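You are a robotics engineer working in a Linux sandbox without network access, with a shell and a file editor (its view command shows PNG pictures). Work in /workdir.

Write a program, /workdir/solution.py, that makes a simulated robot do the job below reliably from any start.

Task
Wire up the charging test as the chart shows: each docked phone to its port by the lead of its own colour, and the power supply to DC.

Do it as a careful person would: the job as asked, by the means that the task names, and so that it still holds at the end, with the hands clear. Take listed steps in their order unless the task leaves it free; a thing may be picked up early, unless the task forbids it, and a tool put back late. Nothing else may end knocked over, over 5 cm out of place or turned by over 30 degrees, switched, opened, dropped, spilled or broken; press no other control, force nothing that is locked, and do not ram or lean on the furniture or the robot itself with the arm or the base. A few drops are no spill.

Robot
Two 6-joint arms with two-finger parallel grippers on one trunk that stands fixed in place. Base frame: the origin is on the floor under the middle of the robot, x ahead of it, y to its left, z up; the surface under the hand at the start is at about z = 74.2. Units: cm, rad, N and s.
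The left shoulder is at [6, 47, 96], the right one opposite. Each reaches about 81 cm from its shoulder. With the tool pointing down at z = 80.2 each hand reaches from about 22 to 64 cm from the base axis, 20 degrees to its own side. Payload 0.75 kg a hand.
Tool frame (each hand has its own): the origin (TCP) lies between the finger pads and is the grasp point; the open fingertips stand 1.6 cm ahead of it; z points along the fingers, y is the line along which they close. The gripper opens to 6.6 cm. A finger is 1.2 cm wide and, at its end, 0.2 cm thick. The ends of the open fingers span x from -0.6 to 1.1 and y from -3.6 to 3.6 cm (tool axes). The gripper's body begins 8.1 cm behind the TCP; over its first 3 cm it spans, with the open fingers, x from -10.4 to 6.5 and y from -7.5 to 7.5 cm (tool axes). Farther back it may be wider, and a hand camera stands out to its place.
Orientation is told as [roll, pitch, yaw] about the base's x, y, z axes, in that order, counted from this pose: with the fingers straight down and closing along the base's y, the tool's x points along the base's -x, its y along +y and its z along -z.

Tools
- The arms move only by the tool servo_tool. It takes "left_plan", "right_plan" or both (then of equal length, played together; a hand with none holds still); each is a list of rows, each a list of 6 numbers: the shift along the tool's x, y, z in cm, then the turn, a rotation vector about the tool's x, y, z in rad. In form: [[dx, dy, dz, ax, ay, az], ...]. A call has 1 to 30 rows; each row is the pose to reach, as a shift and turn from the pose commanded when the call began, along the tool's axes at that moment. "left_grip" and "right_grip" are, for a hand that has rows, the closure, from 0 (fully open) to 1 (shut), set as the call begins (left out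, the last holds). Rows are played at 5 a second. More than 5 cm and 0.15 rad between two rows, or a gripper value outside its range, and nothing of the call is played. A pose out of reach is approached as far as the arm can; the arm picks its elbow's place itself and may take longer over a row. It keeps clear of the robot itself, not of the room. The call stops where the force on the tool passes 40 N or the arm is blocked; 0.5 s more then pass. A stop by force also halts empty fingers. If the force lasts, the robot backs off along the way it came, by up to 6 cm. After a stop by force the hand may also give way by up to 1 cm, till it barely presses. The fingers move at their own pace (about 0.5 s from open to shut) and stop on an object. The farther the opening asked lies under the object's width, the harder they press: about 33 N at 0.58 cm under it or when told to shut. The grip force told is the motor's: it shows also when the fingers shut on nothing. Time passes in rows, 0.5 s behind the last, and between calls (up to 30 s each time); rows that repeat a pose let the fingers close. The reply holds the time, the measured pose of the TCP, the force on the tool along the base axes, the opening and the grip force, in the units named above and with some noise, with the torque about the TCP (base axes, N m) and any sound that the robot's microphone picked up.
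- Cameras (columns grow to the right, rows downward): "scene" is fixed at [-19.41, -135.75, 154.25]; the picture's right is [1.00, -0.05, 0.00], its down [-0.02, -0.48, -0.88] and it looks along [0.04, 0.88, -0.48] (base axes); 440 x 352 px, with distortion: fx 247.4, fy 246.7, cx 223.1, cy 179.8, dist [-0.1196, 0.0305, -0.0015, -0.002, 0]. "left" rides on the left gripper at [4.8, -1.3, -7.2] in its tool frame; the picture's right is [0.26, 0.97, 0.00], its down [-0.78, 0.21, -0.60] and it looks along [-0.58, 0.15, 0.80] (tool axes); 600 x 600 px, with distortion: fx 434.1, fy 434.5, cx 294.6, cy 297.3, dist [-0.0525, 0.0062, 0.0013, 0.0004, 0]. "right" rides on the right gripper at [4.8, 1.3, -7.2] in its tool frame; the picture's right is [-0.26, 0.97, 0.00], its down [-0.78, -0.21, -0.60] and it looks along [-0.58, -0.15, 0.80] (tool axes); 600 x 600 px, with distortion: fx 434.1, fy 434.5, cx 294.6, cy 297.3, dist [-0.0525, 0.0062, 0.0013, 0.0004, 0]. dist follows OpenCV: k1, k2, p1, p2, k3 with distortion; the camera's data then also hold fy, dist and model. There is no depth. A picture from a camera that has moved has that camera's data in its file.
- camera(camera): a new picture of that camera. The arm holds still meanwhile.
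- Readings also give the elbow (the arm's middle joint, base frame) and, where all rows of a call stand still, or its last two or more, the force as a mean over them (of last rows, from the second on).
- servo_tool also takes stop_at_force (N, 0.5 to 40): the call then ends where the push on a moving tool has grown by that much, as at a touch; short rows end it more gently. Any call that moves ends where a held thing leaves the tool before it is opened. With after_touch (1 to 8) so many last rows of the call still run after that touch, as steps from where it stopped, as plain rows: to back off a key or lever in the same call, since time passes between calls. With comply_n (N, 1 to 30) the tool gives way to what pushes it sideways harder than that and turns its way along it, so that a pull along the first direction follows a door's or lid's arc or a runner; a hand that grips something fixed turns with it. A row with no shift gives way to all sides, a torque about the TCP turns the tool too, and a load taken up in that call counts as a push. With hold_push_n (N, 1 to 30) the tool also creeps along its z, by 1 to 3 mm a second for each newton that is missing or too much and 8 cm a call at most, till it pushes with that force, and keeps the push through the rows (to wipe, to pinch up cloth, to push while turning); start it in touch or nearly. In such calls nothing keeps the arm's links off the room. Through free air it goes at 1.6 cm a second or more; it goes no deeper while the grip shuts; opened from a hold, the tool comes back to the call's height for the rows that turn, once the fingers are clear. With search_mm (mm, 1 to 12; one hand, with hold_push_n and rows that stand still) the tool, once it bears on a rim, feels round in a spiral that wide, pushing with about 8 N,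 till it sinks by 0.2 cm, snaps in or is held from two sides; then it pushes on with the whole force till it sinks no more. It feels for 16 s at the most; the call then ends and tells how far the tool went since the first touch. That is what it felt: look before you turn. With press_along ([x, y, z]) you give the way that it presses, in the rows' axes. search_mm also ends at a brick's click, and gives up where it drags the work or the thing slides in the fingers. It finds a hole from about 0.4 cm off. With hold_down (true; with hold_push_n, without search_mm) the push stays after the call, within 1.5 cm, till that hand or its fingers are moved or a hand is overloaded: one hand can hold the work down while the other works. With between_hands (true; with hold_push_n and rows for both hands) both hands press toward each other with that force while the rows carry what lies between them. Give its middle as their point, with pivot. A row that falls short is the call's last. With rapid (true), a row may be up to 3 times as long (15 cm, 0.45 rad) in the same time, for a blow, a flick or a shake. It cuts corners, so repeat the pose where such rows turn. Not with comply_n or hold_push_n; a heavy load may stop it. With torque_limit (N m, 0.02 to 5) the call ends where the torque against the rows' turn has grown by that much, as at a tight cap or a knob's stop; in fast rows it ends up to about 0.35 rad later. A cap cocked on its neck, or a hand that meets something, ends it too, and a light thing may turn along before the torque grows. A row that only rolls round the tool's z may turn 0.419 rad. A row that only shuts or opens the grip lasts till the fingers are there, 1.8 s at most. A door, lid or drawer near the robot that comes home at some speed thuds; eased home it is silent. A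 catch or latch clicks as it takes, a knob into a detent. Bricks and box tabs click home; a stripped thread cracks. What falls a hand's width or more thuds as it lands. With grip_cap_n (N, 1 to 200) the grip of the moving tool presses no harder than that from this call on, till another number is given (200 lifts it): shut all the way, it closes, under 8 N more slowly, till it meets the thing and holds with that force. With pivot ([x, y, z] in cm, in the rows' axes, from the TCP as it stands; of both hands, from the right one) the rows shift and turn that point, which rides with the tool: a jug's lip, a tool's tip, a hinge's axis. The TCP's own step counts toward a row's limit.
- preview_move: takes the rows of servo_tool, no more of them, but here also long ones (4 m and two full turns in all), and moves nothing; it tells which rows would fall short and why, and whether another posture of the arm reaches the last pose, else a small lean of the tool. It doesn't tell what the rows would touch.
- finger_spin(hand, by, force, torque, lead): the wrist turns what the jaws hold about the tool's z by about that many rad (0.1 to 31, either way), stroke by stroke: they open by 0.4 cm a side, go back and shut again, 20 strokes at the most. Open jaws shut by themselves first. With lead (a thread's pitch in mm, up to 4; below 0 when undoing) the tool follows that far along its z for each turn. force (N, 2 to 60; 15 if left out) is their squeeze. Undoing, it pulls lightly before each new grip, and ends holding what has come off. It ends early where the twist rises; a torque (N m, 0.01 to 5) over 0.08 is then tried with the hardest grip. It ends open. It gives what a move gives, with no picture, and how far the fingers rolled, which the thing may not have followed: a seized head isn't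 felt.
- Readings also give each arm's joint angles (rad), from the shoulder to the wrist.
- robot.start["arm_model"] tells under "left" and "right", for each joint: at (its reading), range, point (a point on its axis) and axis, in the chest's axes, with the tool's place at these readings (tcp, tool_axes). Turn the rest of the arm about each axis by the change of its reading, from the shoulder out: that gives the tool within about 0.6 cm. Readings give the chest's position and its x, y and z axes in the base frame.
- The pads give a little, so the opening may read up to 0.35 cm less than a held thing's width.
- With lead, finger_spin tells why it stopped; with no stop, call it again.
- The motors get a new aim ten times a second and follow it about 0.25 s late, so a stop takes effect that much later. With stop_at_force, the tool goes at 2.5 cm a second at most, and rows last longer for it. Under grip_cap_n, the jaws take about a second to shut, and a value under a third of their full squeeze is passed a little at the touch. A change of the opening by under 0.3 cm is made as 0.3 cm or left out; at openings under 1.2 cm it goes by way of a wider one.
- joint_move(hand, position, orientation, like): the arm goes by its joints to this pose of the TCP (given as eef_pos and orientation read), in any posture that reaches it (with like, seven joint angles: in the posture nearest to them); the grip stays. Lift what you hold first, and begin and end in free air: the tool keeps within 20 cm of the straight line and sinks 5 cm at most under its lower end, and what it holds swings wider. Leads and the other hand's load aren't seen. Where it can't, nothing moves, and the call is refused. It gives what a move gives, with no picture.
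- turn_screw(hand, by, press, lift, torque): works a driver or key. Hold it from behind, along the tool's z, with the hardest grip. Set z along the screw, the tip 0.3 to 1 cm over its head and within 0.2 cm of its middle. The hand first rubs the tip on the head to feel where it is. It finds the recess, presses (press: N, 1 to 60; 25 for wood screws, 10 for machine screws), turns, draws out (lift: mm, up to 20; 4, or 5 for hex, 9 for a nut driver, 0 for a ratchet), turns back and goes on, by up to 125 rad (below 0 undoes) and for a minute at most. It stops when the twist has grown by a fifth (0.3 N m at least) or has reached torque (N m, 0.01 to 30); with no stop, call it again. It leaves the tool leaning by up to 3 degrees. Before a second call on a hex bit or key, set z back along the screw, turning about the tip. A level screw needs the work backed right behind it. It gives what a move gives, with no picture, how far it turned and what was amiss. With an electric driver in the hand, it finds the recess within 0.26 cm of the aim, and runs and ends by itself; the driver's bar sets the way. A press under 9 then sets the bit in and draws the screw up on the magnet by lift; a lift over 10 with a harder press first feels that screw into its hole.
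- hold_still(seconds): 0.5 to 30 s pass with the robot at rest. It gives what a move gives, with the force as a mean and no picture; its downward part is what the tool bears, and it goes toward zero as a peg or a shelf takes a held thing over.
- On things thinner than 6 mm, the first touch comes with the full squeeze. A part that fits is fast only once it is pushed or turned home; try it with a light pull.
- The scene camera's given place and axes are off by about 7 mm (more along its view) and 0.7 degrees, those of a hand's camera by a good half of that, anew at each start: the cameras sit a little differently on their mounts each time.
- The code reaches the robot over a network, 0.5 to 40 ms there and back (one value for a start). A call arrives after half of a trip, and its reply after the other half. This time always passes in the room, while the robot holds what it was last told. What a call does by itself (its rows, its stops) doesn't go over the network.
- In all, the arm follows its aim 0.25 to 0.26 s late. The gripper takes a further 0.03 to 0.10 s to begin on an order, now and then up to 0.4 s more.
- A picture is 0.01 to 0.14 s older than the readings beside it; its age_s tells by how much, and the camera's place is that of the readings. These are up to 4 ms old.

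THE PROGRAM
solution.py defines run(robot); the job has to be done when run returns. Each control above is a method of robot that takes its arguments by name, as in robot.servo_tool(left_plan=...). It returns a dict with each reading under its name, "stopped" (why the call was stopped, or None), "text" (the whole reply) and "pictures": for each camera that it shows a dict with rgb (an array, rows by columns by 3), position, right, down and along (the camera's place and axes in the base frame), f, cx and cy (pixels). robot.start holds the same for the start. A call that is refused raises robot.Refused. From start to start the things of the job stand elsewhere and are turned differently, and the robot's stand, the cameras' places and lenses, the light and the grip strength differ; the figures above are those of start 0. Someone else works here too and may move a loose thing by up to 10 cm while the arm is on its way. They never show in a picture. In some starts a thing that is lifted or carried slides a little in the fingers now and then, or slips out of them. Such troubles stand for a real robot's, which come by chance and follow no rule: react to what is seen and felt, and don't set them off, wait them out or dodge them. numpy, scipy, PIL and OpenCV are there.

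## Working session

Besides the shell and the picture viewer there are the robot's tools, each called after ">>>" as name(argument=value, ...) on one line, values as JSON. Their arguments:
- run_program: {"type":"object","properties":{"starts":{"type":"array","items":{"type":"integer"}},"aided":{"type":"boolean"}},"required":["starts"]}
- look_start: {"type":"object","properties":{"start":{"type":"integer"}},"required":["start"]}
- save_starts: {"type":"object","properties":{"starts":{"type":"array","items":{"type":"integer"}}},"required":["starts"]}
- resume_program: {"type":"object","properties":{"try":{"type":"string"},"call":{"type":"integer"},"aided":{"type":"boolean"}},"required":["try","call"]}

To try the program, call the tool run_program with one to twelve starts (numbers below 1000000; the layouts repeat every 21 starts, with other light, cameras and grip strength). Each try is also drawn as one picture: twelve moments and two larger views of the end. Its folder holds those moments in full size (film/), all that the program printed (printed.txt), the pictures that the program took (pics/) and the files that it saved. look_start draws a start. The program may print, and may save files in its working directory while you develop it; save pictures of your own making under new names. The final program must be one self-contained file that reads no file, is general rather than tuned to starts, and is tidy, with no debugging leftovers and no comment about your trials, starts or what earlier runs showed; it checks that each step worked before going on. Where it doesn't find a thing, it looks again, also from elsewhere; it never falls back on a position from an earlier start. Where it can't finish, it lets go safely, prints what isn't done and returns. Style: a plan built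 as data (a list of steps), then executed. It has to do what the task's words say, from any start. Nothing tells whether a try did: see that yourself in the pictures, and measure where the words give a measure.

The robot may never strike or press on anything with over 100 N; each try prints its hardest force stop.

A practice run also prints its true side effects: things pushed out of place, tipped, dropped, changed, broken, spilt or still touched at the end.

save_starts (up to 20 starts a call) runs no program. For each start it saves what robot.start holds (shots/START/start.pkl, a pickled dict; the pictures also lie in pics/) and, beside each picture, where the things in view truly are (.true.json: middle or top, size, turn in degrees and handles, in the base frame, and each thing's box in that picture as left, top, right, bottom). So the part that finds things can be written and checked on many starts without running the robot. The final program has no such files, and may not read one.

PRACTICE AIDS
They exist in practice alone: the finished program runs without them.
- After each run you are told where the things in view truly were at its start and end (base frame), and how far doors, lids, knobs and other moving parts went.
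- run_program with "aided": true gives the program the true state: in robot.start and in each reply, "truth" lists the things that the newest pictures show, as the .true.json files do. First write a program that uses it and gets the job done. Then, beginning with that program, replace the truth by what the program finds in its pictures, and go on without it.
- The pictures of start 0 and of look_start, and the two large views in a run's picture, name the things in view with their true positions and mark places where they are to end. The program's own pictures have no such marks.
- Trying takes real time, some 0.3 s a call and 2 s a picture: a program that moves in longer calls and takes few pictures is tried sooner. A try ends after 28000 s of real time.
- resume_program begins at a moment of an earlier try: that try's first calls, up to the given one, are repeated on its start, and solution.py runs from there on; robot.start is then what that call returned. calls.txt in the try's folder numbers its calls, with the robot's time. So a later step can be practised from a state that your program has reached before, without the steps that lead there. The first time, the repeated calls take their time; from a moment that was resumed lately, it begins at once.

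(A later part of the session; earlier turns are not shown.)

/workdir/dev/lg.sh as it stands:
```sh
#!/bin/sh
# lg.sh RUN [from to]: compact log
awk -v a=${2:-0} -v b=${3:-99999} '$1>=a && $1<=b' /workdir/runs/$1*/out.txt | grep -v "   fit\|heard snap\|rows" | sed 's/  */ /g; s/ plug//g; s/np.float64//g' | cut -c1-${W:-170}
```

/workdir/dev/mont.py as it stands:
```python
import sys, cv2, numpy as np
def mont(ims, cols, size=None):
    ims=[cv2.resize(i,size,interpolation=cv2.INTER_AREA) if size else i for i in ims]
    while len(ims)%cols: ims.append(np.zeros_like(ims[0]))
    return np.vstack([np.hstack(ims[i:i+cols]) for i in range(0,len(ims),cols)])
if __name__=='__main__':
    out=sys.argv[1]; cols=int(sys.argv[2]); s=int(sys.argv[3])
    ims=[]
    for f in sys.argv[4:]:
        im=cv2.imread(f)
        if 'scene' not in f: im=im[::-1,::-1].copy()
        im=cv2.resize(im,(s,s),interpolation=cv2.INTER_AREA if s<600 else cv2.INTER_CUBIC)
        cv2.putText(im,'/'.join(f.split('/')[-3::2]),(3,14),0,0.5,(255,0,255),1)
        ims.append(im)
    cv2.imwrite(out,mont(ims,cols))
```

```bash
cd /workdir; W=180 sh dev/lg.sh 021_start0 | grep -v "  seen\|approach True" | cut -c1-150
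```

```text
 0 seen yellow wide -14.1 1.6 -9 (0.91) yellow slim -11.9 10.7 -12 (0.89)
 0 seen green wide -11.7 25.5 -2 (0.90)
 0 seen blue slim -15.2 -3.0 15 (0.95)
 0 seen red wide -5.9 -6.2 -11 (0.81)
 0 seen yellow wide -14.2 1.7 -10 (0.89)
 0 seen blue slim -15.2 -2.8 13 (0.99) blue wide -13.0 -11.8 15 (0.97)
 0 seen black round -4.2 -24.7 -33 (0.87) black round -9.2 -32.3 -35 (0.67)
 3 seen green wide -11.7 25.4 -3 (0.91) green slim -11.2 34.4 -2 (0.90)
 5 seen red slim -4.1 2.6 -11 (0.70)
 5 seen yellow slim -11.9 10.7 -12 (0.93) yellow wide -14.2 1.6 -9 (0.87)
 5 seen green slim -11.2 34.6 -2 (0.91)
 5 seen blue slim -15.2 -3.0 15 (0.96)
 12 seen black round -9.2 -32.2 -33 (0.91) black round -4.3 -24.6 -33 (0.86)
 14 seen red wide -5.9 -6.3 -11 (0.78)
 14 seen yellow wide -14.1 1.6 -10 (0.86) yellow slim -11.9 10.7 -11 (0.69)
 14 seen blue slim -15.2 -3.0 14 (0.96) blue wide -12.9 -11.9 15 (0.95)
 18 PLAN {'red': 23.5, 'yellow': -14.5, 'green': 14.5, 'blue': -23.5} {'yellow': '1', 'green': '4', 'blue': '3', 'red': '2'} ['blue slim', 'yellow wid
 18 == STEP blue slim into the blue phone
 20 seen blue slim -15.2 -3.0 14 (0.99) blue wide -13.0 -11.8 14 (0.97)
 20 pick right tilt 30 spot [0.6 0. ] gap 0.7 drag 0.0 [-15.2 -2.95 0.4 1.36 1.01 14.17]
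 28 gripped 1.19 [ 0.16 0.01 -0.01 -1.03 2.12 -0.04]
 50 push True 4:0.11,0.06,-0.05 8:0.20,0.06,-0.11 12:0.22,0.05,-0.12 15:0.46,0.01,0.01 15:0.47,-0.01,-0.10 17:0.70,-0.04,0.03 17:0.70,-0.04,0.02
 54 seat blue slim [ 0.03 -0.02 0. ] 0.76
 54 == STEP yellow wide into port 1
 57 seen yellow slim -11.9 10.7 -12 (0.97) yellow wide -14.2 1.6 -10 (0.92)
 57 pick left tilt 30 spot [0.6 0. ] gap 0.7 drag 0.0 [-14.18 1.59 0.57 -3.66 0.08 -9.73]
 65 gripped 1.59 [ 0.04 -0.26 0.11 0.18 2.13 -0.01]
 86 push True 4:0.14,0.08,0.05 8:0.19,0.08,0.05 12:0.38,0.04,0.03 15:0.67,0.06,0.07 15:0.93,0.06,0.05 15:0.96,-0.00,0.04
 90 seat yellow wide [-0.07 0.03 0.05] 0.72
 90 == STEP red slim into the red phone
 92 seen red slim -4.1 2.6 -11 (0.73) red wide -5.9 -6.2 -11 (0.68)
 92 pick left tilt 30 spot [0.6 0. ] gap 0.7 drag 0.0 [ -4.15 2.58 0.39 -0.82 -0.61 -10.69]
 100 gripped 1.16 [-0.28 0.08 -0.3 0.78 -0.85 0.07]
 120 push True 4:0.12,-0.03,-0.03 8:0.26,0.02,-0.05 12:0.65,0.04,-0.03 12:0.66,0.01,-0.04
 124 seat red slim [ 0.07 -0.02 0. ] 0.76
 124 == STEP red wide into port 2
 127 seen red wide -5.7 -5.7 -52 (1.00)
 127 pick right tilt 30 spot [0.6 0. ] gap 0.7 drag 0.0 [ -5.72 -5.7 0.43 -0.52 0.67 -51.88]
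 135 gripped 1.59 [ 0.01 -0.1 -0.02 -1.44 0.08 0.48]
 154 push True 4:0.08,-0.08,-0.00 8:0.23,-0.02,0.00 12:0.46,0.04,-0.03 15:0.77,0.02,-0.02 15:0.87,-0.01,0.02
 158 seat red wide [-0.04 -0.04 0.01] 0.7
 158 == STEP blue wide into port 3
 160 seen blue wide -12.9 -12.1 33 (1.00)
 160 pick right tilt 36 spot [0.6 0. ] gap 0.7 drag 0.0 [-12.91 -12.12 0.42 -0.19 0.97 33.39]
 168 gripped 1.59 [-0.06 0.28 -0.04 0.65 -0.33 0.05]
 190 push True 4:-0.01,0.10,0.04 8:0.22,0.01,0.05 12:0.32,-0.01,0.01 15:0.39,-0.03,0.02 15:0.39,-0.03,0.02 17:0.56,-0.02,0.05 17:0.77,-0.01,0.06 17:0.
 194 seat blue wide [-0.03 -0.07 0.02] 0.75
 194 == STEP yellow slim into the yellow phone
 197 seen yellow slim -11.7 10.8 -27 (0.96)
 199 pick left tilt 30 spot [0.6 0. ] gap 0.7 drag 0.0 [-11.73 10.83 0.46 -1.96 -0.32 -27.05]
 207 gripped 1.19 [ 0.03 0.03 0.04 0.53 0.77 -0.11]
 207 lower [-15.1 -0.82 1.9 ] [ 0. -30. -61.59] 1.19
 214 seen yellow slim -16.2 -0.5 -109 (0.89)
 217 pick left tilt 30 spot [0.6 0. ] gap 0.7 drag 0.0 [ -16.15 -0.46 0.54 -1.85 2.24 -109. ]
 225 gripped 1.19 [-0.06 0.21 0.08 -0.85 6.91 0.23]
 225 lower [-15.05 -5.81 1.9 ] [ 0. -30. -75.01] 1.19
 232 seen yellow slim -14.7 -5.8 -85 (0.94)
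 232 pick right tilt 30 spot [0.6 0. ] gap 0.7 drag 0.0 [-14.72 -5.84 0.48 -0.55 0.35 -85.18]
 240 gripped 1.19 [-0.05 0.12 0. -2.44 1.53 0.22]
 257 approach False [ 0.01 0.18 -0.12] slack 17.3
 273 approach False [-0.01 0.21 -0.1 ] slack 17.6
 299 push False 4:0.01,0.17,-0.09 8:0.02,0.17,-0.11 12:0.03,0.18,-0.12 15:0.03,0.19,-0.12 17:0.03,0.19,-0.13 19:0.04,0.19,-0.14 21:0.04,0.20,-0.14 23:
 321 push True 4:0.03,0.12,-0.02 8:0.05,0.14,-0.04 12:0.11,0.11,-0.05 15:0.60,0.01,0.05 15:0.61,0.01,0.06
 325 seat yellow slim [0.03 0.06 0.01] 0.75
 325 == STEP green wide into port 4
 328 seen green wide -11.8 25.4 -3 (0.95) green slim -11.2 34.4 -2 (0.94)
 330 pick left tilt 30 spot [0.6 0. ] gap 0.7 drag 0.0 [-11.76 25.42 0.48 0.36 0.85 -2.99]
 338 gripped 1.59 [ 0.04 -0.27 0.04 0.64 -0.21 -0.28]
 338 lower [-17.07 -0.81 1.9 ] [ 0. -30. -70.31] 1.59
 345 seen green wide -16.9 -1.1 -70 (0.95)
 345 pick right tilt 30 spot [0.6 0. ] gap 0.7 drag 0.0 [-16.93 -1.12 0.48 -0.52 -0.29 -70.15]
 353 gripped 1.59 [ 0.07 -0.07 0.01 -0.96 0.08 0.05]
 373 push True 4:0.14,0.04,0.04 8:0.33,0.00,0.04 12:0.43,-0.01,0.04 15:0.71,0.02,0.04 15:0.75,0.00,0.06
 377 seat green wide [-0.12 -0.05 0.02] 0.74
 377 == STEP green slim into the green phone
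 380 seen green slim -11.1 29.9 87 (0.97)
 380 pick left tilt 30 spot [0.6 0. ] gap 0.7 drag 0.0 [-11.09 29.89 0.4 0.36 -0.31 87.09]
 388 gripped 1.19 [ 0.16 -0.22 -0. 1.74 -0.29 0.02]
 409 push True 4:0.07,-0.06,-0.03 8:0.15,-0.05,-0.06 12:0.34,0.02,-0.06 15:0.70,0.04,-0.05 15:0.69,-0.01,-0.06
 413 seat green slim [0.08 0.02 0.01] 0.75
 415 SEAT? red slim [-0.09 -0.31 0.01] 0.76
 417 SEAT? red slim [-0.09 -0.31 0.02] 0.76
 419 SEAT? red slim [-0.09 -0.29 -0.01] 0.76
 419 seat green slim [ 0.07 -0.01 -0. ] 0.75
 419 SEAT? yellow wide [-0.5 0. 0. ] 0.0
 421 seat yellow wide [-0.03 0.01 0.01] 0.69
 421 seat red wide [-0.13 -0.03 0.09] 0.73
 421 seat blue wide [-0.08 -0.08 0.07] 0.74
 421 SEAT? green wide [-0.5 0. 0. ] 0.0
 424 seat green wide [-0.13 0.01 0.03] 0.74
 424 seat yellow slim [ 0.04 0.07 -0. ] 0.75
 424 SEAT? blue slim [-0.5 0. 0. ] 0.0
 426 seat blue slim [0.04 0.05 0. ] 0.76
 426 == STEP red slim into the red phone
 426 pick left tilt 30 spot [0.6 0. ] gap 0.7 drag 3.0 [-1.39 23.21 3.39 -0.05 -1.23 9.12]
 435 heard pop
 436 gripped 1.19 [ 0.06 0.02 0.15 2.53 0.12 -0.36]
 452 approach False [-0.02 -0.18 -0.04] slack 12.5
 472 push True 4:0.13,0.01,-0.05 8:0.26,0.05,-0.05 12:0.43,0.05,-0.04 15:0.75,0.09,-0.02 15:0.75,0.03,-0.03
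 476 seat red slim [0.08 0.02 0. ] 0.76
 478 seat red slim [0.08 0.01 0. ] 0.76
 478 seat green slim [ 0.05 -0.01 0.01] 0.75
 478 SEAT? yellow wide [-0.5 0. 0. ] 0.0
 480 seat yellow wide [-0.03 -0.01 0.01] 0.68
 480 seat red wide [-0.07 -0.09 0.02] 0.74
 480 seat blue wide [-0.09 -0.08 0.07] 0.74
 480 SEAT? green wide [-0.5 0. 0. ] 0.0
 483 seat green wide [-0.12 0.06 0.03] 0.74
 483 seat yellow slim [ 0.04 0.07 -0. ] 0.75
 483 SEAT? blue slim [-0.5 0. 0. ] 0.0
 485 seat blue slim [0.04 0.05 0. ] 0.76
 485 == STEP black round into port DC
 487 seen black round -4.2 -24.7 -33 (0.61)
 489 pick right tilt 10 spot [-2.91 -0.05] gap 0.45 drag 7.8 [ -4.21 -24.67 0.48 0.84 0.58 -32.68]
 496 gripped 0.19 [-0.17 -0.24 -0.21 -0.06 0.71 0.42]
 496 lower [-15.44 -19.95 1.79] [ 0. -10. -38.39] 0.19
 502 seen black round -13.1 -22.0 -46 (0.85)
 502 pick right tilt 30 spot [0.6 0. ] gap 0.7 drag 0.0 [-13.12 -21.96 0.53 -3.49 1.35 -45.53]
 510 gripped 1.08 [-0.01 0. 0.03 -2.35 1.21 -0.11]
 534 push True 4:0.23,0.03,-0.06 8:0.35,0.03,-0.07 12:0.48,0.03,-0.06 15:0.53,0.04,-0.07 17:0.61,0.04,-0.06 17:0.64,0.05,-0.08 19:0.66,0.05,-0.07 21:1
 538 seat black round [ 0.04 -0.03 0. ] 0.73
 538 == STEP black round into the supply
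 540 seen black round -9.1 -32.1 -45 (0.85) black round 5.6 -27.8 1 (0.32)
 540 pick right tilt 30 spot [0.6 0. ] gap 0.7 drag 0.0 [ -9.11 -32.06 0.54 -3.23 1.38 -44.96]
 548 gripped 1.08 [-0.01 -0.08 0.06 -2.25 1.3 0.22]
 575 push True 4:0.22,-0.00,-0.01 8:0.35,0.01,0.02 12:0.42,0.03,-0.03 15:0.52,0.03,-0.03 15:0.56,0.04,-0.03 17:0.62,0.01,-0.01 17:0.62,0.01,-0.01 19:0
 579 seat black round [-0.01 0. 0. ] 0.75
 582 seat red slim [0.07 0.02 0. ] 0.76
 582 seat green slim [0.06 0.01 0. ] 0.75
 582 SEAT? yellow wide [-0.5 0. 0. ] 0.0
 584 seat yellow wide [-0.09 -0.01 0.06] 0.68
 584 seat red wide [-0.07 -0.06 0.02] 0.74
 584 seat blue wide [-0.1 -0.09 0.07] 0.74
 584 SEAT? green wide [-0.4 0.31 0.39] 0.75
 587 seat green wide [-0.14 0.06 0.03] 0.73
 587 seat black round [ 0.02 -0.09 0. ] 0.73
 587 seat yellow slim [ 0.03 0.07 -0. ] 0.75
 587 SEAT? blue slim [-0.5 0. 0. ] 0.0
 589 seat blue slim [-0.06 0.07 -0. ] 0.76
 589 seat black round [-0.06 0.01 0.01] 0.75
```

View /workdir/runs/021_start0/film.png

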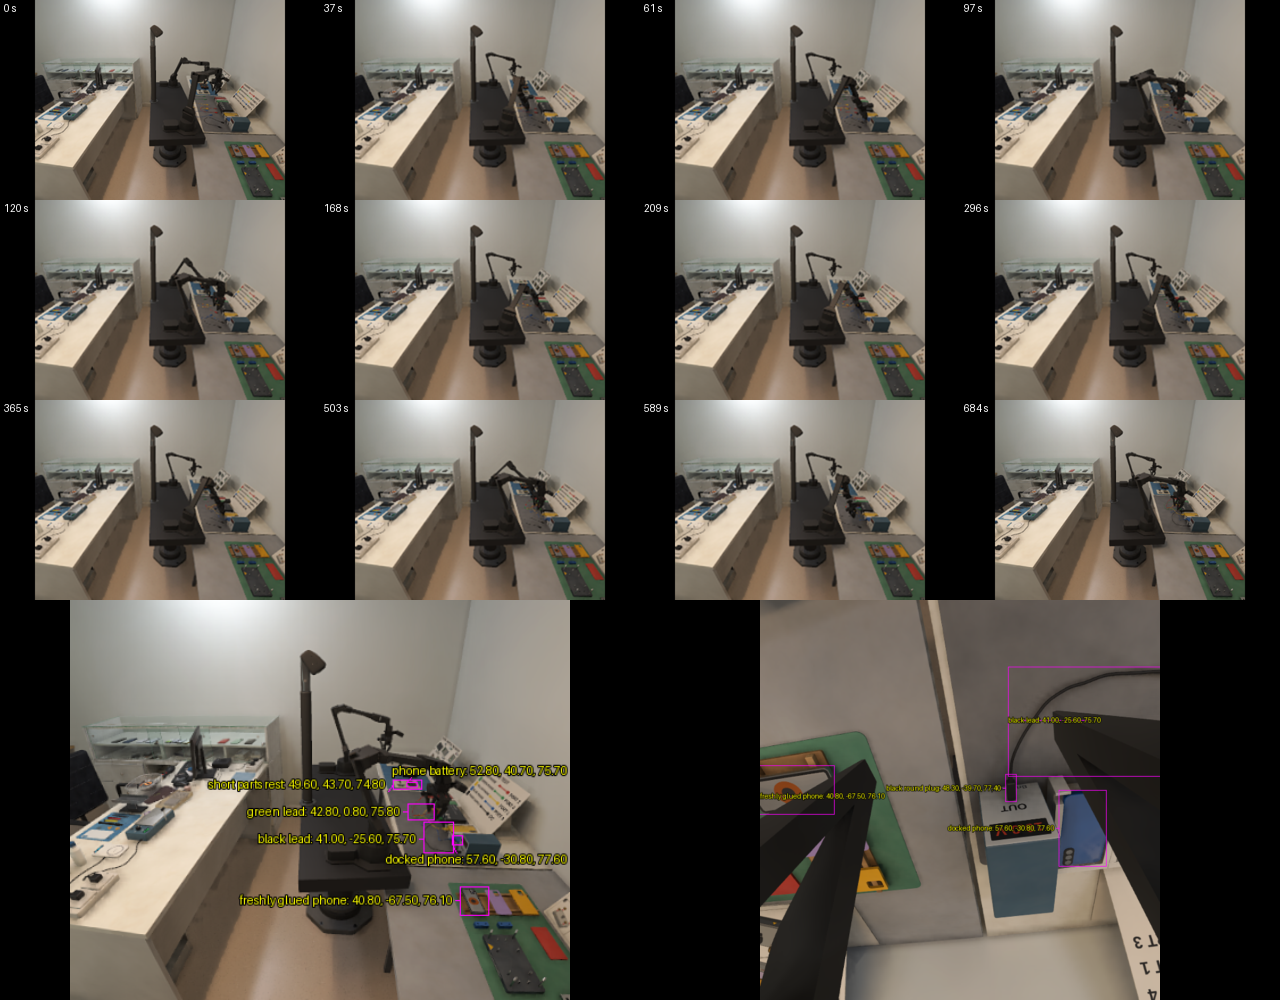

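```bash
cd /workdir; W=170 sh dev/lg.sh 021_start1 18 | grep -v "approach True\|   seat\| seat \|push True\|0. 0. \] 0.0" | cut -c1-150
```

```text
 18 PLAN {'red': 23.5, 'yellow': -14.5, 'green': 14.5, 'blue': -23.5} {'blue': '3', 'red': '2', 'yellow': '1', 'green': '4'} ['red slim', 'red wide', 
 18 == STEP red slim into the red phone
 21 seen red slim -8.5 4.1 6 (0.98) red wide -7.6 -4.8 6 (0.82)
 21 pick left tilt 30 spot [0.6 0. ] gap 0.7 drag 0.0 [-8.46 4.13 0.39 1.13 0.67 5.51]
 29 gripped 1.19 [ 0.05 0.15 0. 1.11 -0.76 0.47]
 54 == STEP red wide into port 2
 56 seen red wide -8.0 -2.8 -58 (0.98)
 56 pick left tilt 30 spot [0.6 0. ] gap 0.7 drag 0.0 [ -7.96 -2.78 0.44 -0.22 -0.51 -58.44]
 64 gripped 1.6 [-0.02 0.48 0.1 -0.24 -0.12 0.54]
 90 == STEP blue wide into port 3
 92 seen blue wide -10.2 -17.6 -27 (1.00) blue slim -6.0 -9.6 -27 (0.74)
 92 pick left tilt 36 spot [0.6 0. ] gap 0.7 drag 0.0 [-10.22 -17.57 0.43 0.3 1.35 -26.93]
 100 gripped 1.6 [-0.01 0.05 -0.04 -0.16 -0.56 0.17]
 124 == STEP blue slim into the blue phone
 127 seen blue slim -6.0 -9.5 -40 (1.00)
 130 pick left tilt 30 spot [0.6 0. ] gap 0.7 drag 0.0 [ -6.02 -9.49 0.38 -0.37 0.73 -39.56]
 138 gripped 1.19 [-0.06 0.35 0. 0.61 0.19 0.12]
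 138 lower [ -9.1 -13.83 1.9 ] [ 0. -30. -58.61] 1.19
 145 seen blue slim -9.0 -13.8 -73 (1.00)
 145 pick right tilt 22 spot [0.6 0. ] gap 0.7 drag 0.0 [ -8.97 -13.79 0.4 -0.3 -0.01 -73.02]
 153 gripped 1.19 [ 0.11 0.13 -0.02 -1.57 -0.09 -0.4 ]
 178 == STEP green wide into port 4
 181 seen green slim -16.5 22.9 2 (0.97) green wide -15.8 13.7 -2 (0.84)
 183 pick left tilt 10 spot [-2.34 0.05] gap 0.45 drag 6.9 [-15.78 13.73 0.46 0.05 0.99 -1.52]
 190 gripped 0.17 [ 0.01 -0.08 0.09 -0.05 1.11 -0.12]
 190 lower [-21.53 10.7 1.79] [ -0. -10. -16.88] 0.17
 196 seen green wide -18.9 10.2 -12 (0.98) green slim -16.5 22.9 1 (0.55)
 196 pick left tilt 36 spot [0.6 0. ] gap 0.7 drag 0.0 [-18.92 10.2 0.45 -1.37 1.06 -12.12]
 204 gripped 1.6 [ 0.01 -0.27 0.02 -0.05 0.05 0.03]
 228 == STEP yellow wide into port 1
 230 seen yellow slim -11.5 17.6 8 (0.98) yellow wide -6.8 9.0 12 (0.95)
 230 pick left tilt 30 spot [0.6 0. ] gap 0.7 drag 0.0 [-6.78 9.01 0.5 2.47 0.28 11.89]
 238 gripped 1.6 [ 0.08 -0.13 0.03 1.4 -0.59 -0.03]
 263 == STEP yellow slim into the yellow phone
 265 seen yellow slim -11.5 17.6 11 (0.96)
 267 pick left tilt 30 spot [0.6 0. ] gap 0.7 drag 0.0 [-11.52 17.57 0.44 2.43 0.05 10.65]
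 275 gripped 1.19 [-0.14 0.22 -0.02 2.61 0.49 0.24]
 275 lower [-16.07 -10.81 1.9 ] [ 0. -30. -68.32] 1.19
 282 seen yellow slim -15.4 -10.6 -100 (0.95)
 287 seen yellow slim -15.4 -10.6 -100 (0.91)
 289 pick left tilt 30 spot [0.6 0. ] gap 0.7 drag 0.0 [ -15.39 -10.61 0.47 -0.5 1.44 -100.19]
 297 gripped 1.19 [ 0.01 0.01 0.2 -0.16 6.3 0.25]
 297 lower [-12.05 -15.81 1.9 ] [ 0. -30. -75.01] 1.19
 304 seen yellow slim -12.2 -15.9 -73 (0.38)
 304 pick right tilt 30 spot [0.6 0. ] gap 0.7 drag 0.0 [-12.18 -15.85 0.41 0.62 0.68 -73.36]
 317 !! yellow slim into the yellow phone: it stood on its edge
 319 seen yellow slim -11.5 -15.1 -72 (0.52)
 319 pick right tilt 30 spot [0.9 0. ] gap 0.7 drag 0.0 [-11.46 -15.09 0.41 0.56 0.24 -71.58]
 332 !! yellow slim into the yellow phone: it stood on its edge
 334 seen yellow slim -13.0 -15.1 -74 (0.35)
 334 pick right tilt 30 spot [0.6 0. ] gap 0.7 drag 0.0 [-12.98 -15.12 0.39 0.47 0.4 -73.88]
 347 !! yellow slim into the yellow phone: it stood on its edge
 349 seen yellow slim -12.5 -14.6 -75 (0.53)
 349 pick right tilt 30 spot [0.2 0. ] gap 0.7 drag 0.0 [-12.45 -14.61 0.41 0.71 0.16 -74.97]
 362 !! yellow slim into the yellow phone: it stood on its edge
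 362 == STEP green slim into the green phone
 365 seen green slim -16.9 19.9 78 (0.96)
 365 pick left tilt 30 spot [0.6 0. ] gap 0.7 drag 0.0 [-16.86 19.86 0.39 0.17 -0.43 77.77]
 373 gripped 1.19 [ 0.07 0.02 -0.02 1.48 -0.7 0.32]
 400 SEAT? red slim [-0.04 -0.2 0. ] 0.76
 400 SEAT? yellow wide [-0.5 -0. -0. ] 0.0
 405 SEAT? yellow slim [-0.5 -0. -0. ] 0.0
 407 SEAT? yellow slim [-0.5 -0. -0. ] 0.0
 409 SEAT? yellow slim [-0.5 0. -0. ] 0.0
 409 == STEP yellow slim into the yellow phone
 411 seen yellow slim -14.3 -14.7 -74 (0.35)
 411 pick right tilt 30 spot [0.6 0. ] gap 0.7 drag 0.0 [-14.26 -14.67 0.41 0.63 -0.06 -73.74]
 424 !! yellow slim into the yellow phone: it stood on its edge
 426 seen yellow slim -13.8 -14.3 -79 (0.54)
 426 pick right tilt 30 spot [0.9 0. ] gap 0.7 drag 0.0 [-13.76 -14.27 0.41 0.64 0.45 -78.78]
 439 !! yellow slim into the yellow phone: it stood on its edge
 441 seen yellow slim -15.4 -14.0 -83 (0.37)
 441 pick right tilt 30 spot [0.6 0. ] gap 0.7 drag 0.0 [-15.4 -13.96 0.4 0.54 0.41 -82.69]
 454 !! yellow slim into the yellow phone: it stood on its edge
 456 seen yellow slim -15.1 -13.8 -84 (0.49)
 456 pick right tilt 30 spot [0.2 0. ] gap 0.7 drag 0.0 [-15.09 -13.76 0.41 0.55 0.32 -83.81]
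 469 !! yellow slim into the yellow phone: it stood on its edge
 472 SEAT? red slim [-0.02 -0.2 0. ] 0.76
 472 SEAT? yellow wide [-0.5 -0. -0. ] 0.0
 477 SEAT? yellow slim [-0.5 -0. -0. ] 0.0
 479 SEAT? yellow slim [-0.5 -0. -0. ] 0.0
 481 SEAT? yellow slim [-0.5 0. -0. ] 0.0
 481 == STEP yellow slim into the yellow phone
 483 seen yellow slim -16.6 -13.4 -84 (0.38)
 483 pick right tilt 30 spot [0.6 0. ] gap 0.7 drag 0.0 [-16.59 -13.37 0.4 0.48 0.55 -84.35]
 496 !! yellow slim into the yellow phone: it stood on its edge
 498 seen yellow slim -15.2 -13.0 -101 (0.94)
 498 pick right tilt 22 spot [0.9 0. ] gap 0.7 drag 0.0 [ -15.18 -13.01 0.48 -0.05 0.91 -101.12]
 506 gripped 1.36 [-0.23 0.12 0.34 18.82 10.97 -0.16]
 522 approach False [ 0.02 0.15 -0.01] slack 5.0
 551 SEAT? red slim [-0.02 -0.21 0. ] 0.76
 551 SEAT? yellow wide [-0.5 -0. -0. ] 0.0
 553 SEAT? green wide [-0.5 -0. -0. ] 0.0
 555 SEAT? yellow slim [-0.5 -0. -0. ] 0.0
 558 == STEP black round into port DC
 560 seen black round -12.0 -26.2 -22 (0.86) black round -15.5 -34.5 -25 (0.59) black round 1.1 -28.7 176 (0.37)
 560 pick right tilt 30 spot [0.6 0. ] gap 0.7 drag 0.0 [-11.98 -26.17 0.49 -0.63 0.56 -22.33]
 568 gripped 1.09 [ 0.05 0.05 0.08 -1.49 0.66 -0.1 ]
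 594 == STEP black round into the supply
 596 seen black round -15.0 -33.9 -68 (0.86) black round 2.2 -38.4 174 (0.33)
 596 pick right tilt 30 spot [0.6 0. ] gap 0.7 drag 0.0 [-15.01 -33.89 0.59 -4.41 0.56 -67.9 ]
 604 gripped 1.09 [ 0.13 -0.07 0.18 -0.8 2.3 -0.4 ]
 636 SEAT? red slim [-0.03 -0.2 0. ] 0.76
 636 SEAT? yellow wide [-0.5 -0. -0. ] 0.0
 638 SEAT? green wide [-0.5 -0. -0. ] 0.0
 640 SEAT? yellow slim [-0.5 -0. -0. ] 0.0
 643 SEAT? black round [-0.5 -0. -0. ] 0.0
```

```bash
cd /workdir/dev; cat show.py crop.py; python3 crop.py 021_start0 4 320 "(-4,21,3)" 6 376-420
```

```text
"""show.py RUN cols size i j k...  : hand pictures with fits; 'a-b' for ranges; CROP=x0,y0,x1,y1"""
from dbg import *
import os
def recs(run):
    log,st,pic=load(run); R=pickle.load(open(f'/workdir/runs/{run}/rec.pkl','rb'))
    def view(r):
        v=View(pic(r['i'],r['hand'])); v.camera=r['camera']; mask_fingers(v,inv(r['mount']),r['width'],6); return v
    return log,st,R,view
if __name__=='__main__':
    run=glob.glob('/workdir/runs/'+sys.argv[1]+'*')[0].split('/')[-1]; log,st,R,view=recs(run); cols,size=map(int,sys.argv[2:4]); want=[]
    for a in sys.argv[4:]:
        lo,hi=map(int,(a.split('-')*2)[:2]); want+=[r for r in R if lo<=r['i']<=hi]
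    ims=[]
    for r in want:
        v=view(r); im=bgr(v)
        if not os.environ.get('RAW'):
          for c,k,g,p,sup in r['fits']:
            v.clear[:]=1; draw(v,Plug(c,k),p,im,col=(255,0,255))
        if os.environ.get('CROP'): x0,y0,x1,y1=map(int,os.environ['CROP'].split(',')); im=im[y0:y1,x0:x1]
        im=cv2.resize(im,(size,size*im.shape[0]//im.shape[1]),interpolation=cv2.INTER_AREA if size<im.shape[1] else cv2.INTER_CUBIC)
        ims.append(label(im,f"{r['i']} {r['hand'][0]} "+' '.join('%.2f'%f[4] for f in r['fits'])))
    cv2.imwrite('/workdir/dev/z.png',mont(ims,cols)); print([r['i'] for r in want])
"""crop.py RUN cols size x,y,z half i j a-b: crops around a rig point"""
from show import *
run=glob.glob('/workdir/runs/'+sys.argv[1]+'*')[0].split('/')[-1]; log,st,R,view=recs(run); cols,size=map(int,sys.argv[2:4]); P=np.array(eval(sys.argv[4]),float); half=float(sys.argv[5]); ims=[]
for a in sys.argv[6:]:
    lo,hi=map(int,(a.split('-')*2)[:2])
    for r in R:
        if lo<=r['i']<=hi:
            q=apply(inv(r['camera']),P); v=None
            if q[2]<2 or abs(q[:2]/q[2]).max()>.68: continue
            v=view(r); c=v.pixels(q); k=size/(2*half*v.focal[0]/q[2])
            im=cv2.warpAffine(bgr(v),np.array([[k,0,size/2-k*c[0]],[0,k,size/2-k*c[1]]]),(size,size),flags=cv2.INTER_CUBIC)
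            ims.append(label(im,f"{r['i']} {r['hand'][0]}"))
cv2.imwrite('/workdir/dev/z.png',mont(ims[:24],cols)); print(len(ims))
6
```

View /workdir/dev/z.png

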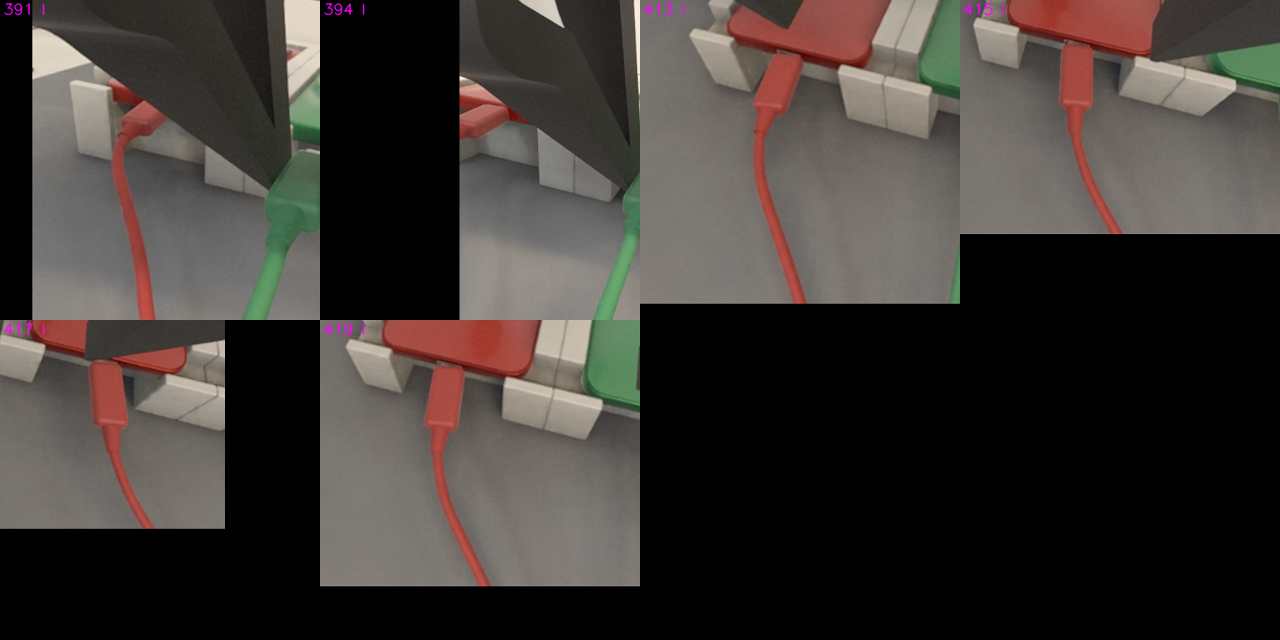

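```bash
cd /workdir/dev; RAW=1 python3 show.py 021_start1 4 400 265 267 282 285 287 289 304 306 319 409 498 500
```

```text
[265, 267, 282, 285, 287, 289, 304, 306, 319, 409, 498, 500]
```

View /workdir/dev/z.png

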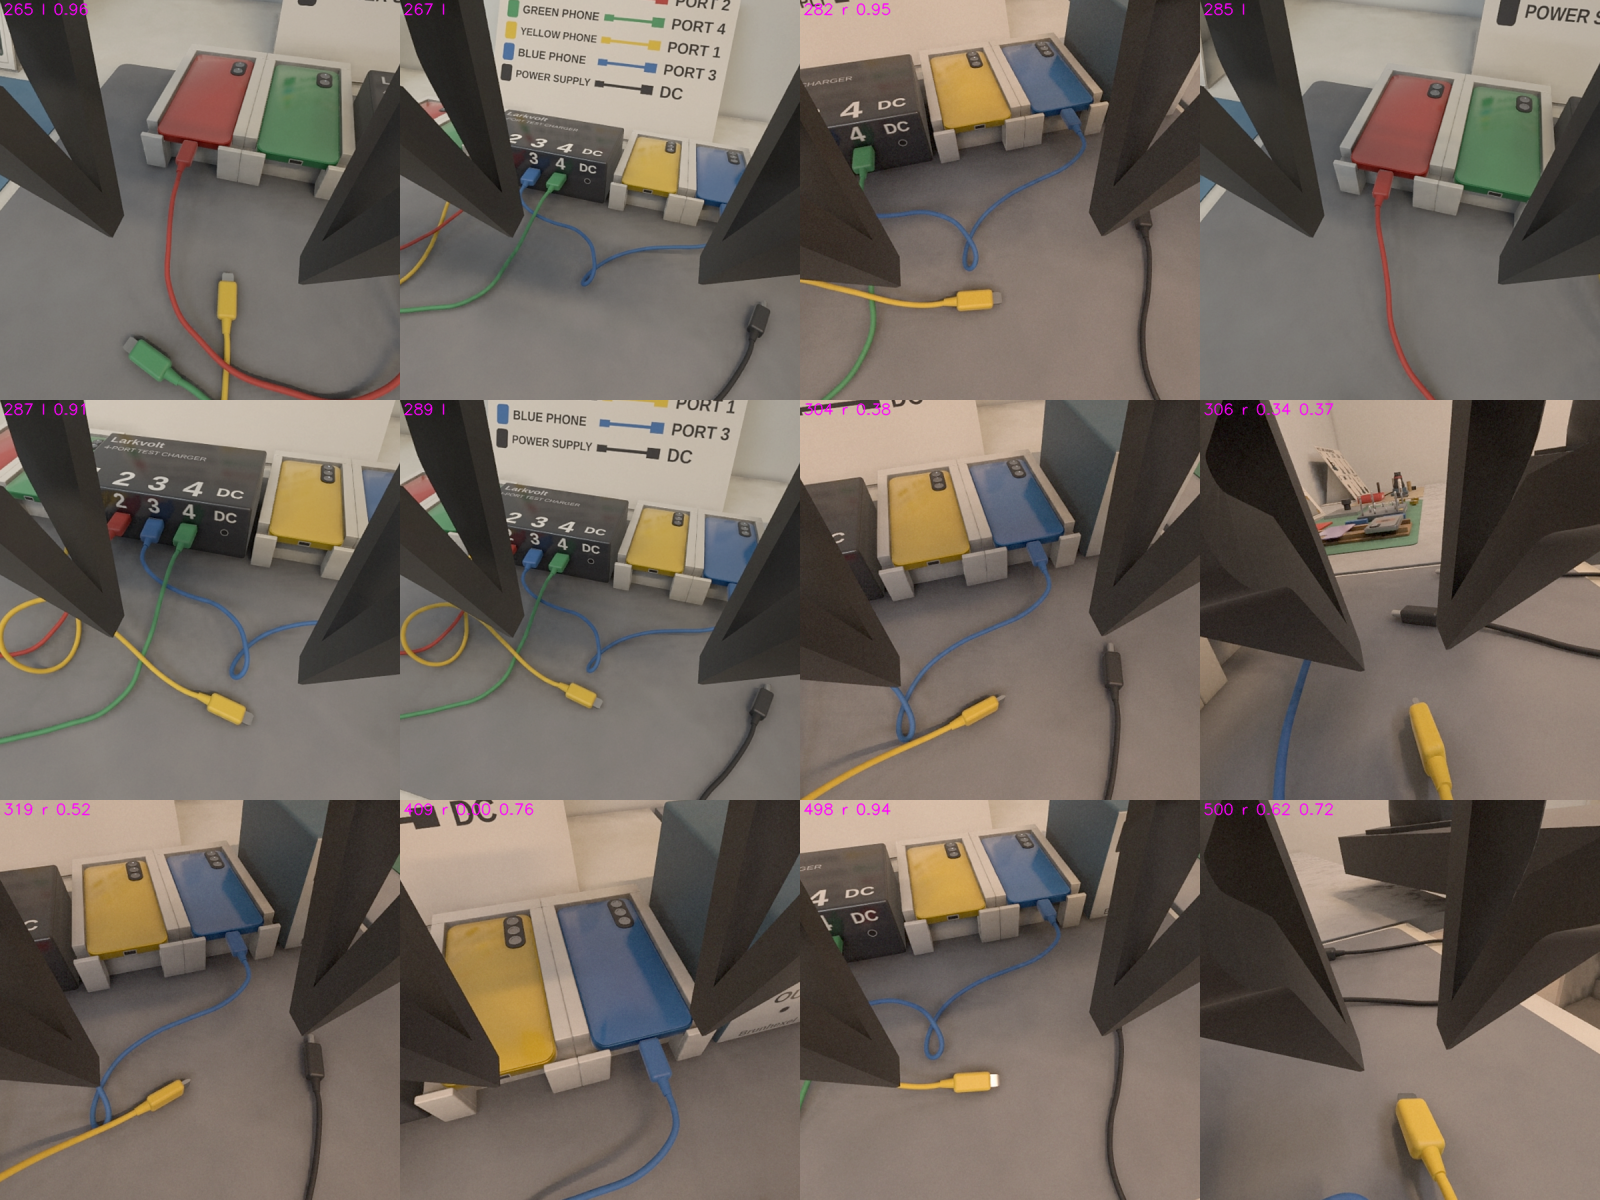

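```bash
cd /workdir; W=170 sh dev/lg.sh 021_start2 18 | grep -v "approach True\|   seat\| seat \|push True\|0. -*0. \] 0.0\|gripped" | cut -c1-130
```

```text
 18 PLAN {'red': 23.5, 'yellow': -14.5, 'green': 14.5, 'blue': -23.5} {'blue': '3', 'red': '2', 'yellow': '1', 'green': '4'} ['blu
 18 == STEP blue slim into the blue phone
 21 seen blue slim -10.4 -2.0 -7 (1.00) blue wide -11.7 -10.9 -8 (0.99)
 23 pick left tilt 30 spot [0.6 0. ] gap 0.7 drag 0.0 [-10.38 -1.98 0.41 -1.73 0.61 -6.98]
 31 lower [-14.12 -14.84 1.9 ] [ 0. -30. -52.79] 1.2
 38 seen blue slim -13.9 -15.0 -55 (0.97) blue wide -11.7 -10.8 -8 (0.75)
 38 pick right tilt 30 spot [0.6 0. ] gap 0.7 drag 0.0 [-13.93 -15.02 0.4 -0.47 0.64 -54.73]
 70 SEAT? blue slim [-0.49 -0.19 -0.01] 0.75
 72 == STEP yellow wide into port 1
 75 seen yellow slim -12.0 19.0 19 (0.96) yellow wide -9.3 10.4 20 (0.95)
 75 pick left tilt 30 spot [0.6 0. ] gap 0.7 drag 0.0 [-9.3 10.38 0.51 2.18 -0.48 20.07]
 110 == STEP red slim into the red phone
 112 seen red slim -6.0 2.3 -24 (0.96) red wide -9.8 -5.8 -25 (0.59)
 112 pick left tilt 30 spot [0.6 0. ] gap 0.7 drag 0.0 [ -6.04 2.31 0.39 -0.57 0.54 -24.05]
 145 == STEP red wide into port 2
 147 seen red wide -9.5 -5.6 -55 (0.97)
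 147 pick left tilt 30 spot [0.6 0. ] gap 0.7 drag 0.0 [ -9.48 -5.58 0.45 -0.2 0.54 -55.07]
 180 == STEP blue wide into port 3
 182 seen blue wide -11.6 -11.7 46 (1.01)
 185 pick right tilt 30 spot [0.6 0. ] gap 0.7 drag 0.0 [-11.62 -11.67 0.44 -0.07 1.15 45.89]
 193 lower [-12.08 1.82 1.9 ] [ 0. -30. 67.64] 1.58
 200 seen blue wide -12.0 1.7 85 (0.98)
 200 pick left tilt 22 spot [0.6 0. ] gap 0.7 drag 0.0 [-12. 1.68 0.47 0.15 -0.76 85.05]
 235 == STEP yellow slim into the yellow phone
 237 seen yellow slim -12.1 19.2 9 (0.74)
 239 pick left tilt 10 spot [-2.29 -0.05] gap 0.45 drag 6.7 [-12.07 19.22 0.39 -0.84 -0.44 9.31]
 246 lower [-22.05 23.45 1.79] [ 0. -10. 38.5] 0.19
 252 seen yellow slim -21.4 25.0 57 (0.84)
 254 pick left tilt 30 spot [0.6 0. ] gap 0.7 drag 0.0 [-21.37 24.96 0.44 1.16 0.34 56.78]
 262 lower [-21.07 -9.81 1.9 ] [ 0. -30. -69.03] 1.2
 269 seen yellow slim -21.1 -8.5 -69 (0.93)
 269 pick right tilt 22 spot [0.6 0. ] gap 0.7 drag 0.0 [-21.13 -8.5 0.46 -0.49 0.26 -68.88]
 294 push False 4:0.36,-0.51,0.11 4:0.32,-0.52,-0.03
 321 push False 4:0.46,-0.25,0.13 8:0.53,-0.20,-0.04 12:0.55,-0.16,-0.08 15:0.53,-0.15,-0.05 17:0.55,-0.15,-0.07 19:0.61,-0.07,-0.
 327 ABANDON 1.39
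 328 lower [-10. -14.29 1.88] [ -0. -22. 1.1] 1.39
 332 !! yellow slim into the yellow phone: it has slid too far in the fingers
 334 seen yellow slim -10.1 -13.6 -33 (0.53)
 334 pick right tilt 30 spot [0.9 0. ] gap 0.7 drag 0.0 [-10.07 -13.57 0.41 -1.22 0.49 -32.66]
 368 push False 4:0.26,-0.27,-0.06 8:0.29,-0.25,-0.09 12:0.29,-0.23,-0.09 15:0.30,-0.21,-0.07 17:0.32,-0.20,-0.07 19:0.32,-0.19,-0
 385 push False 4:0.39,-0.53,0.01 4:0.38,-0.53,-0.12
 412 push False 4:0.38,-0.26,-0.07 8:0.40,-0.23,-0.08 12:0.42,-0.19,-0.10 15:0.42,-0.19,-0.10 17:0.42,-0.17,-0.10 19:0.43,-0.15,-0
 418 ABANDON 1.2
 419 lower [ -9.9 -14.25 1.9 ] [ 0. -30. 7.28] 1.2
 423 !! yellow slim into the yellow phone: it does not lie in the fingers as it should
 425 seen yellow slim -9.4 -14.1 -17 (0.51)
 425 pick right tilt 30 spot [-0.2 -0. ] gap 0.7 drag 0.0 [ -9.38 -14.14 0.51 -2.82 0.34 -16.5 ]
 449 push False 4:0.37,-0.46,-0.03 4:0.32,-0.38,-0.20
 475 push False 4:0.35,-0.21,0.02 8:0.37,-0.18,0.01 12:0.37,-0.09,-0.03 15:0.38,-0.08,-0.05 17:0.39,-0.06,-0.04 19:0.39,-0.03,-0.0
 501 push False 4:0.33,-0.26,0.05 8:0.39,-0.07,-0.11 12:0.40,-0.05,-0.11 15:0.42,-0.01,-0.11 17:0.43,-0.00,-0.11 19:0.43,0.02,-0.1
 528 push False 4:0.11,0.13,-0.09 8:0.12,0.15,-0.08 12:0.13,0.16,-0.09 15:0.16,0.18,-0.10 17:0.15,0.19,-0.10 19:0.16,0.20,-0.10 21
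 530 ABANDON 1.2
 530 lower [-11. -14.72 1.9 ] [ -0. -30. 3.85] 1.2
 534 !! yellow slim into the yellow phone: it does not go in
 536 seen yellow slim -9.0 -14.4 -18 (0.50)
 536 pick right tilt 30 spot [-0.2 -0. ] gap 0.7 drag 0.0 [ -9.03 -14.41 0.46 -2.57 0.7 -17.61]
 570 push False 4:0.34,-0.24,-0.11 8:0.37,-0.23,-0.15 12:0.37,-0.21,-0.16 15:0.39,-0.21,-0.17 17:0.40,-0.20,-0.19 19:0.41,-0.17,-0
 593 == STEP green slim into the green phone
 596 seen green slim -19.1 32.0 33 (0.97)
 596 pick left tilt 30 spot [0.6 0. ] gap 0.7 drag 0.0 [-19.07 31.97 0.4 0.54 0.39 32.74]
 632 == STEP green wide into port 4
 634 seen green wide -13.9 24.0 72 (0.98)
 634 pick left tilt 30 spot [0.6 0. ] gap 0.7 drag 0.0 [-13.86 24.05 0.46 0.02 -0.04 71.93]
 676 == STEP black round into port DC
 678 seen black round -8.4 -23.8 -11 (0.91) black round -10.2 -32.6 -13 (0.61)
 680 pick right tilt 30 spot [0.6 0. ] gap 0.7 drag 0.0 [ -8.36 -23.8 0.5 -1.72 0.34 -11.49]
 688 lower [-19.05 5.81 1.9 ] [ 0. -30. 75.01] 1.08
 695 seen black round -19.0 5.7 86 (0.73)
 695 pick left tilt 41 spot [0.6 0. ] gap 0.7 drag 0.0 [-18.99 5.73 0.59 4.57 -0.61 85.66]
 730 == STEP black round into the supply
 733 seen black round -10.0 -31.6 -65 (0.78) black round 5.0 -27.9 11 (0.32)
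 733 pick right tilt 30 spot [0.6 0. ] gap 0.7 drag 0.0 [-10.01 -31.55 0.55 -3.61 -0.09 -65.38]
```

```bash
cd /workdir/dev; cat t10.py; cat resume.py; cat dbg.py | head -40
```

```text
from dbg import *
L=pickle.load(open('layouts.pkl','rb'))
ph=dict(red=23.5,green=14.5,yellow=-14.5,blue=-23.5); ch=dict(red=3.5,green=-3.5,yellow=7,blue=0)
for s,(state,P) in L.items():
    st=pickle.load(open(f'/workdir/shots/{s}/start.pkl','rb')); b=Bench(Fake(st)); b.calibration.state[:4]=state
    for a in b.arms: a.base=inv(b.calibration.rig)
    if s==0: print(b.arms[0].chain.span,b.arms[0].chain.limits,b.arms[0].chain.wrist,b.arms[0].chain.shoulder)
    out=[]; ks=sorted([p for p in P if p[0]=='black'],key=lambda p:-p[2][1,3])
    for c,k,T in P:
        plug=Plug(c,k)
        y,z=(ph[c],3.4) if k=='slim' else (ch[c],3.14) if k=='wide' else ((-7,3.14) if T is ks[0][2] else (-33.5,3.18))
        seat=frame((-plug.kind.half[0],y,z)); S=Sighting(plug,lying(plug,T[:3,3],heading(T)),1)
        try: g,d=choose_grasp(b.arms,S,seat,None,5)
        except Trouble as t: out.append(str(t)); continue
        sl=lambda a,T,t=33:a.slack(T@Grasp(a,plug,t*DEG,frame(.6*X),plug.kind.half[1],.7).tool)
        if not d:
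            R=resting_places(b.arms,g,seat,S.level); m=min([np.linalg.norm((r-S.level)[:3,3]) for r in R],default=-1)
            out.append('%s %s %.0f [L %.0f/%.0f R %.0f/%.0f]'%(c,k,m,sl(b.arms[0],S.level),sl(b.arms[0],seat),sl(b.arms[1],S.level),sl(b.arms[1],seat)))
    print(s,state[:2].round(),'; '.join(out))
"""Builds a Bench for a resumed try from an earlier try's log."""
from dbg import *
import core as C
def bench_at(run,call,robot):
    log,st,pic=load(run); b=C.Bench(Fake(st)); aim={a.name:a.chain.forward(a.joints)[0] for a in b.arms}
    for a in b.arms: b.take_in(a,a.view(st['pictures'][a.name]))
    n=0
    for i,(name,k,o) in enumerate(log[:call+1]):
        if name=='servo_tool':
            for a in b.arms:
                if a.name+'_plan' in k:
                    a.read(o); aim[a.name]=a.chain.forward(a.joints)[0] if o['stopped'] else aim[a.name]@untwist(np.array(k[a.name+'_plan'][-1]))
        elif name=='camera':
            a=b.arms[HANDS.index(k['camera'])]; n+=1
            if n<=8: b.take_in(a,a.view(pic(i,a.name)))
            elif n%3==0 or i>call-12: b.calibration.see_rig(a,a.view(pic(i,a.name)))
    b.robot=robot
    for a in b.arms: a.robot=robot; a.aim=a.chain.inverse(aim[a.name],a.joints); a.snapped=False
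    return b
import sys; sys.path.insert(0,'/workdir/dev')
import pickle, json, glob, time
from core import *
from mont import mont
np.set_printoptions(precision=2,suppress=True,linewidth=200)
class Fake:
    class Refused(Exception): pass
    def __init__(s,st): s.start=st
def bgr(view,gam=.7,k=1):
    im=(255*(np.clip(view.rgb[...,::-1],0,255)/255.)**gam).astype(np.uint8)
    return cv2.resize(im,None,fx=k,fy=k,interpolation=cv2.INTER_CUBIC) if k!=1 else im
def draw(view,shape,pose,im=None,k=1,col=(0,255,0),mask=True):
    if im is None:
        im=bgr(view,k=k)
        if mask: im[cv2.resize(view.clear,None,fx=k,fy=k)<.5,0]+=30
    P,n,_=shape.outline(view,pose); uv=view.pixels(P)
    for u,m in zip(uv,n):
        t=np.array([-m[1],m[0]])*1.5; a=((u-t+.5)*k-.5)*16; b=((u+t+.5)*k-.5)*16
        cv2.line(im,tuple(a.astype(int)),tuple(b.astype(int)),col,1,cv2.LINE_AA,4)
    return im
def label(im,t,y=14): cv2.putText(im,str(t),(3,y),0,.5,(255,0,255),1,cv2.LINE_AA); return im
def picture(run,i,hand,log):
    f=f'{run}/pics/{i:03d}_{hand}.png'
    return {**log[i][2]['pictures'][hand],'rgb':cv2.imread(f)[...,::-1]}
def load(run):
    run='/workdir/runs/'+run; log=pickle.load(open(run+'/log.pkl','rb'))
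    files={h:sorted(glob.glob(f'{run}/pics/*_{h}.png')) for h in HANDS}; n={h:0 for h in HANDS}; pics={}
    for i,(name,k,o) in enumerate(log):
        for h in o['pictures']:
            if h in HANDS: pics[i,h]=files[h][n[h]]; n[h]+=1
    def pic(i,h): return {**log[i][2]['pictures'][h],'rgb':cv2.imread(pics[i,h])[...,::-1]}
    st={**log[0][2],'pictures':{h:pic(0,h) for h in HANDS if (0,h) in pics}}
    return log,st,pic
def restore(run):
    log,st,pic=load(run); state,rec=pickle.load(open(f'/workdir/runs/{run}/rec.pkl','rb'))
    arms={h:Arm(Fake(st),h) for h in HANDS}; c=Calibration(list(arms.values())); c.state=state
    for a in arms.values(): a.errors=state[c.columns(a)]
    def view(r):
        a=arms[r['hand']]; a.joints=r['joints']; a.width=r['width']; return a,a.view(pic(r['i'],r['hand']))
    return c,rec,view
```

```bash
cd /workdir/dev; awk '$1>=46 && $1<=72 || $1>=277 && $1<=327' ../runs/021_start2/out.txt | sed 's/  */ /g; s/ plug//g' | cut -c1-260; python3 show.py 021_start2 4 400 70 72 280-335
```

```text
 46 gripped 1.2 [-0.02 0.05 0. -1.45 2.16 0.01]
 47 fit blue slim 0.74 moved [-0.05 -0.05 0.04 -0.39 0.41 -0.43] 
 49 fit blue slim 0.74 moved [-0.02 -0.01 -0.01 -0.33 0.3 -0.36] 
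 52 fit blue slim 0.73 moved [-0.03 0. 0.01 -0.05 0.22 0.03] 
 61 approach True [-0.01 0.08 -0.05] slack 9.8
 65 heard snap
 66 push True 4:0.05,0.03,-0.05 8:0.21,0.02,0.04 12:0.44,-0.02,0.12 15:0.76,-0.03,0.16 15:0.70,-0.12,0.08
 70 SEAT? blue slim [-0.49 -0.19 -0.01] 0.75
 72 seat blue slim [ 0.01 -0.06 0. ] 0.76
 72 == STEP yellow wide into port 1
 277 gripped 1.39 [-0.12 0.02 -0.09 31.5 12.68 -0.63]
 278 fit yellow slim 0.45 moved [ 0.19 0.03 -0.16 -0.92 -0.49 0.92] norig
 278 fit yellow slim wide 0.5 moved [ 0.47 0. -0.21 -1. -3.99 1.57] norig
 280 fit yellow slim 0.51 moved [ 0.01 0. -0. -0.23 -0.37 -0.1 ] 
 280 fit yellow slim wide 0.49 moved [ 0.01 0.01 0.04 -0.69 -1.23 0.11] 
 283 fit yellow slim 0.47 moved [-0.08 0.01 0.03 0.08 1.03 -0.26] 
 283 fit yellow slim wide 0.46 moved [-0.12 0.02 0.07 0.02 0.89 -0.13] 
 292 approach True [-0.04 0.01 0.05] slack 4.5
 294 push False 4:0.36,-0.51,0.11 4:0.32,-0.52,-0.03
 297 fit yellow slim 0.51 moved [ 0. -0.01 -0.04 0.98 0.42 -0.14] 
 297 fit yellow slim wide 0.5 moved [ 0.04 0.02 0.07 0.3 -2.35 0.48] 
 300 fit yellow slim 0.48 moved [ 0.03 0.02 0.06 0.43 -1.6 0.39] 
 300 fit yellow slim wide 0.48 moved [ 0.07 0.02 0.06 0.06 -2.49 0.67] 
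 309 approach True [0.13 0.05 0.03] slack 4.7
 321 push False 4:0.46,-0.25,0.13 8:0.53,-0.20,-0.04 12:0.55,-0.16,-0.08 15:0.53,-0.15,-0.05 17:0.55,-0.15,-0.07 19:0.61,-0.07,-0.11 19:0.61,-0.07,-0.11 21:0.80,-0.12,-0.05 21:0.88,-0.11,-0.10 21:0.93,-0.11,-0.10 23:1.22,-0.14,0.00 23:1.16,-0.14,-0.21
 324 fit yellow slim 0.42 moved [-0.32 0.03 0.15 -2.7 -2.96 -0.17] 
 324 fit yellow slim wide 0.45 moved [-0.41 -0.07 -0.1 5.32 2. -2.11] 
 327 fit yellow slim 0.51 moved [-0.26 -0.01 0.25 4.7 -2.66 -0.95] 
 327 fit yellow slim wide 0.56 moved [-0.39 0.01 0.34 12.77 -3.33 -0.77] 
 327 ABANDON 1.39
[70, 72, 280, 283, 297, 300, 324, 327, 334]
```

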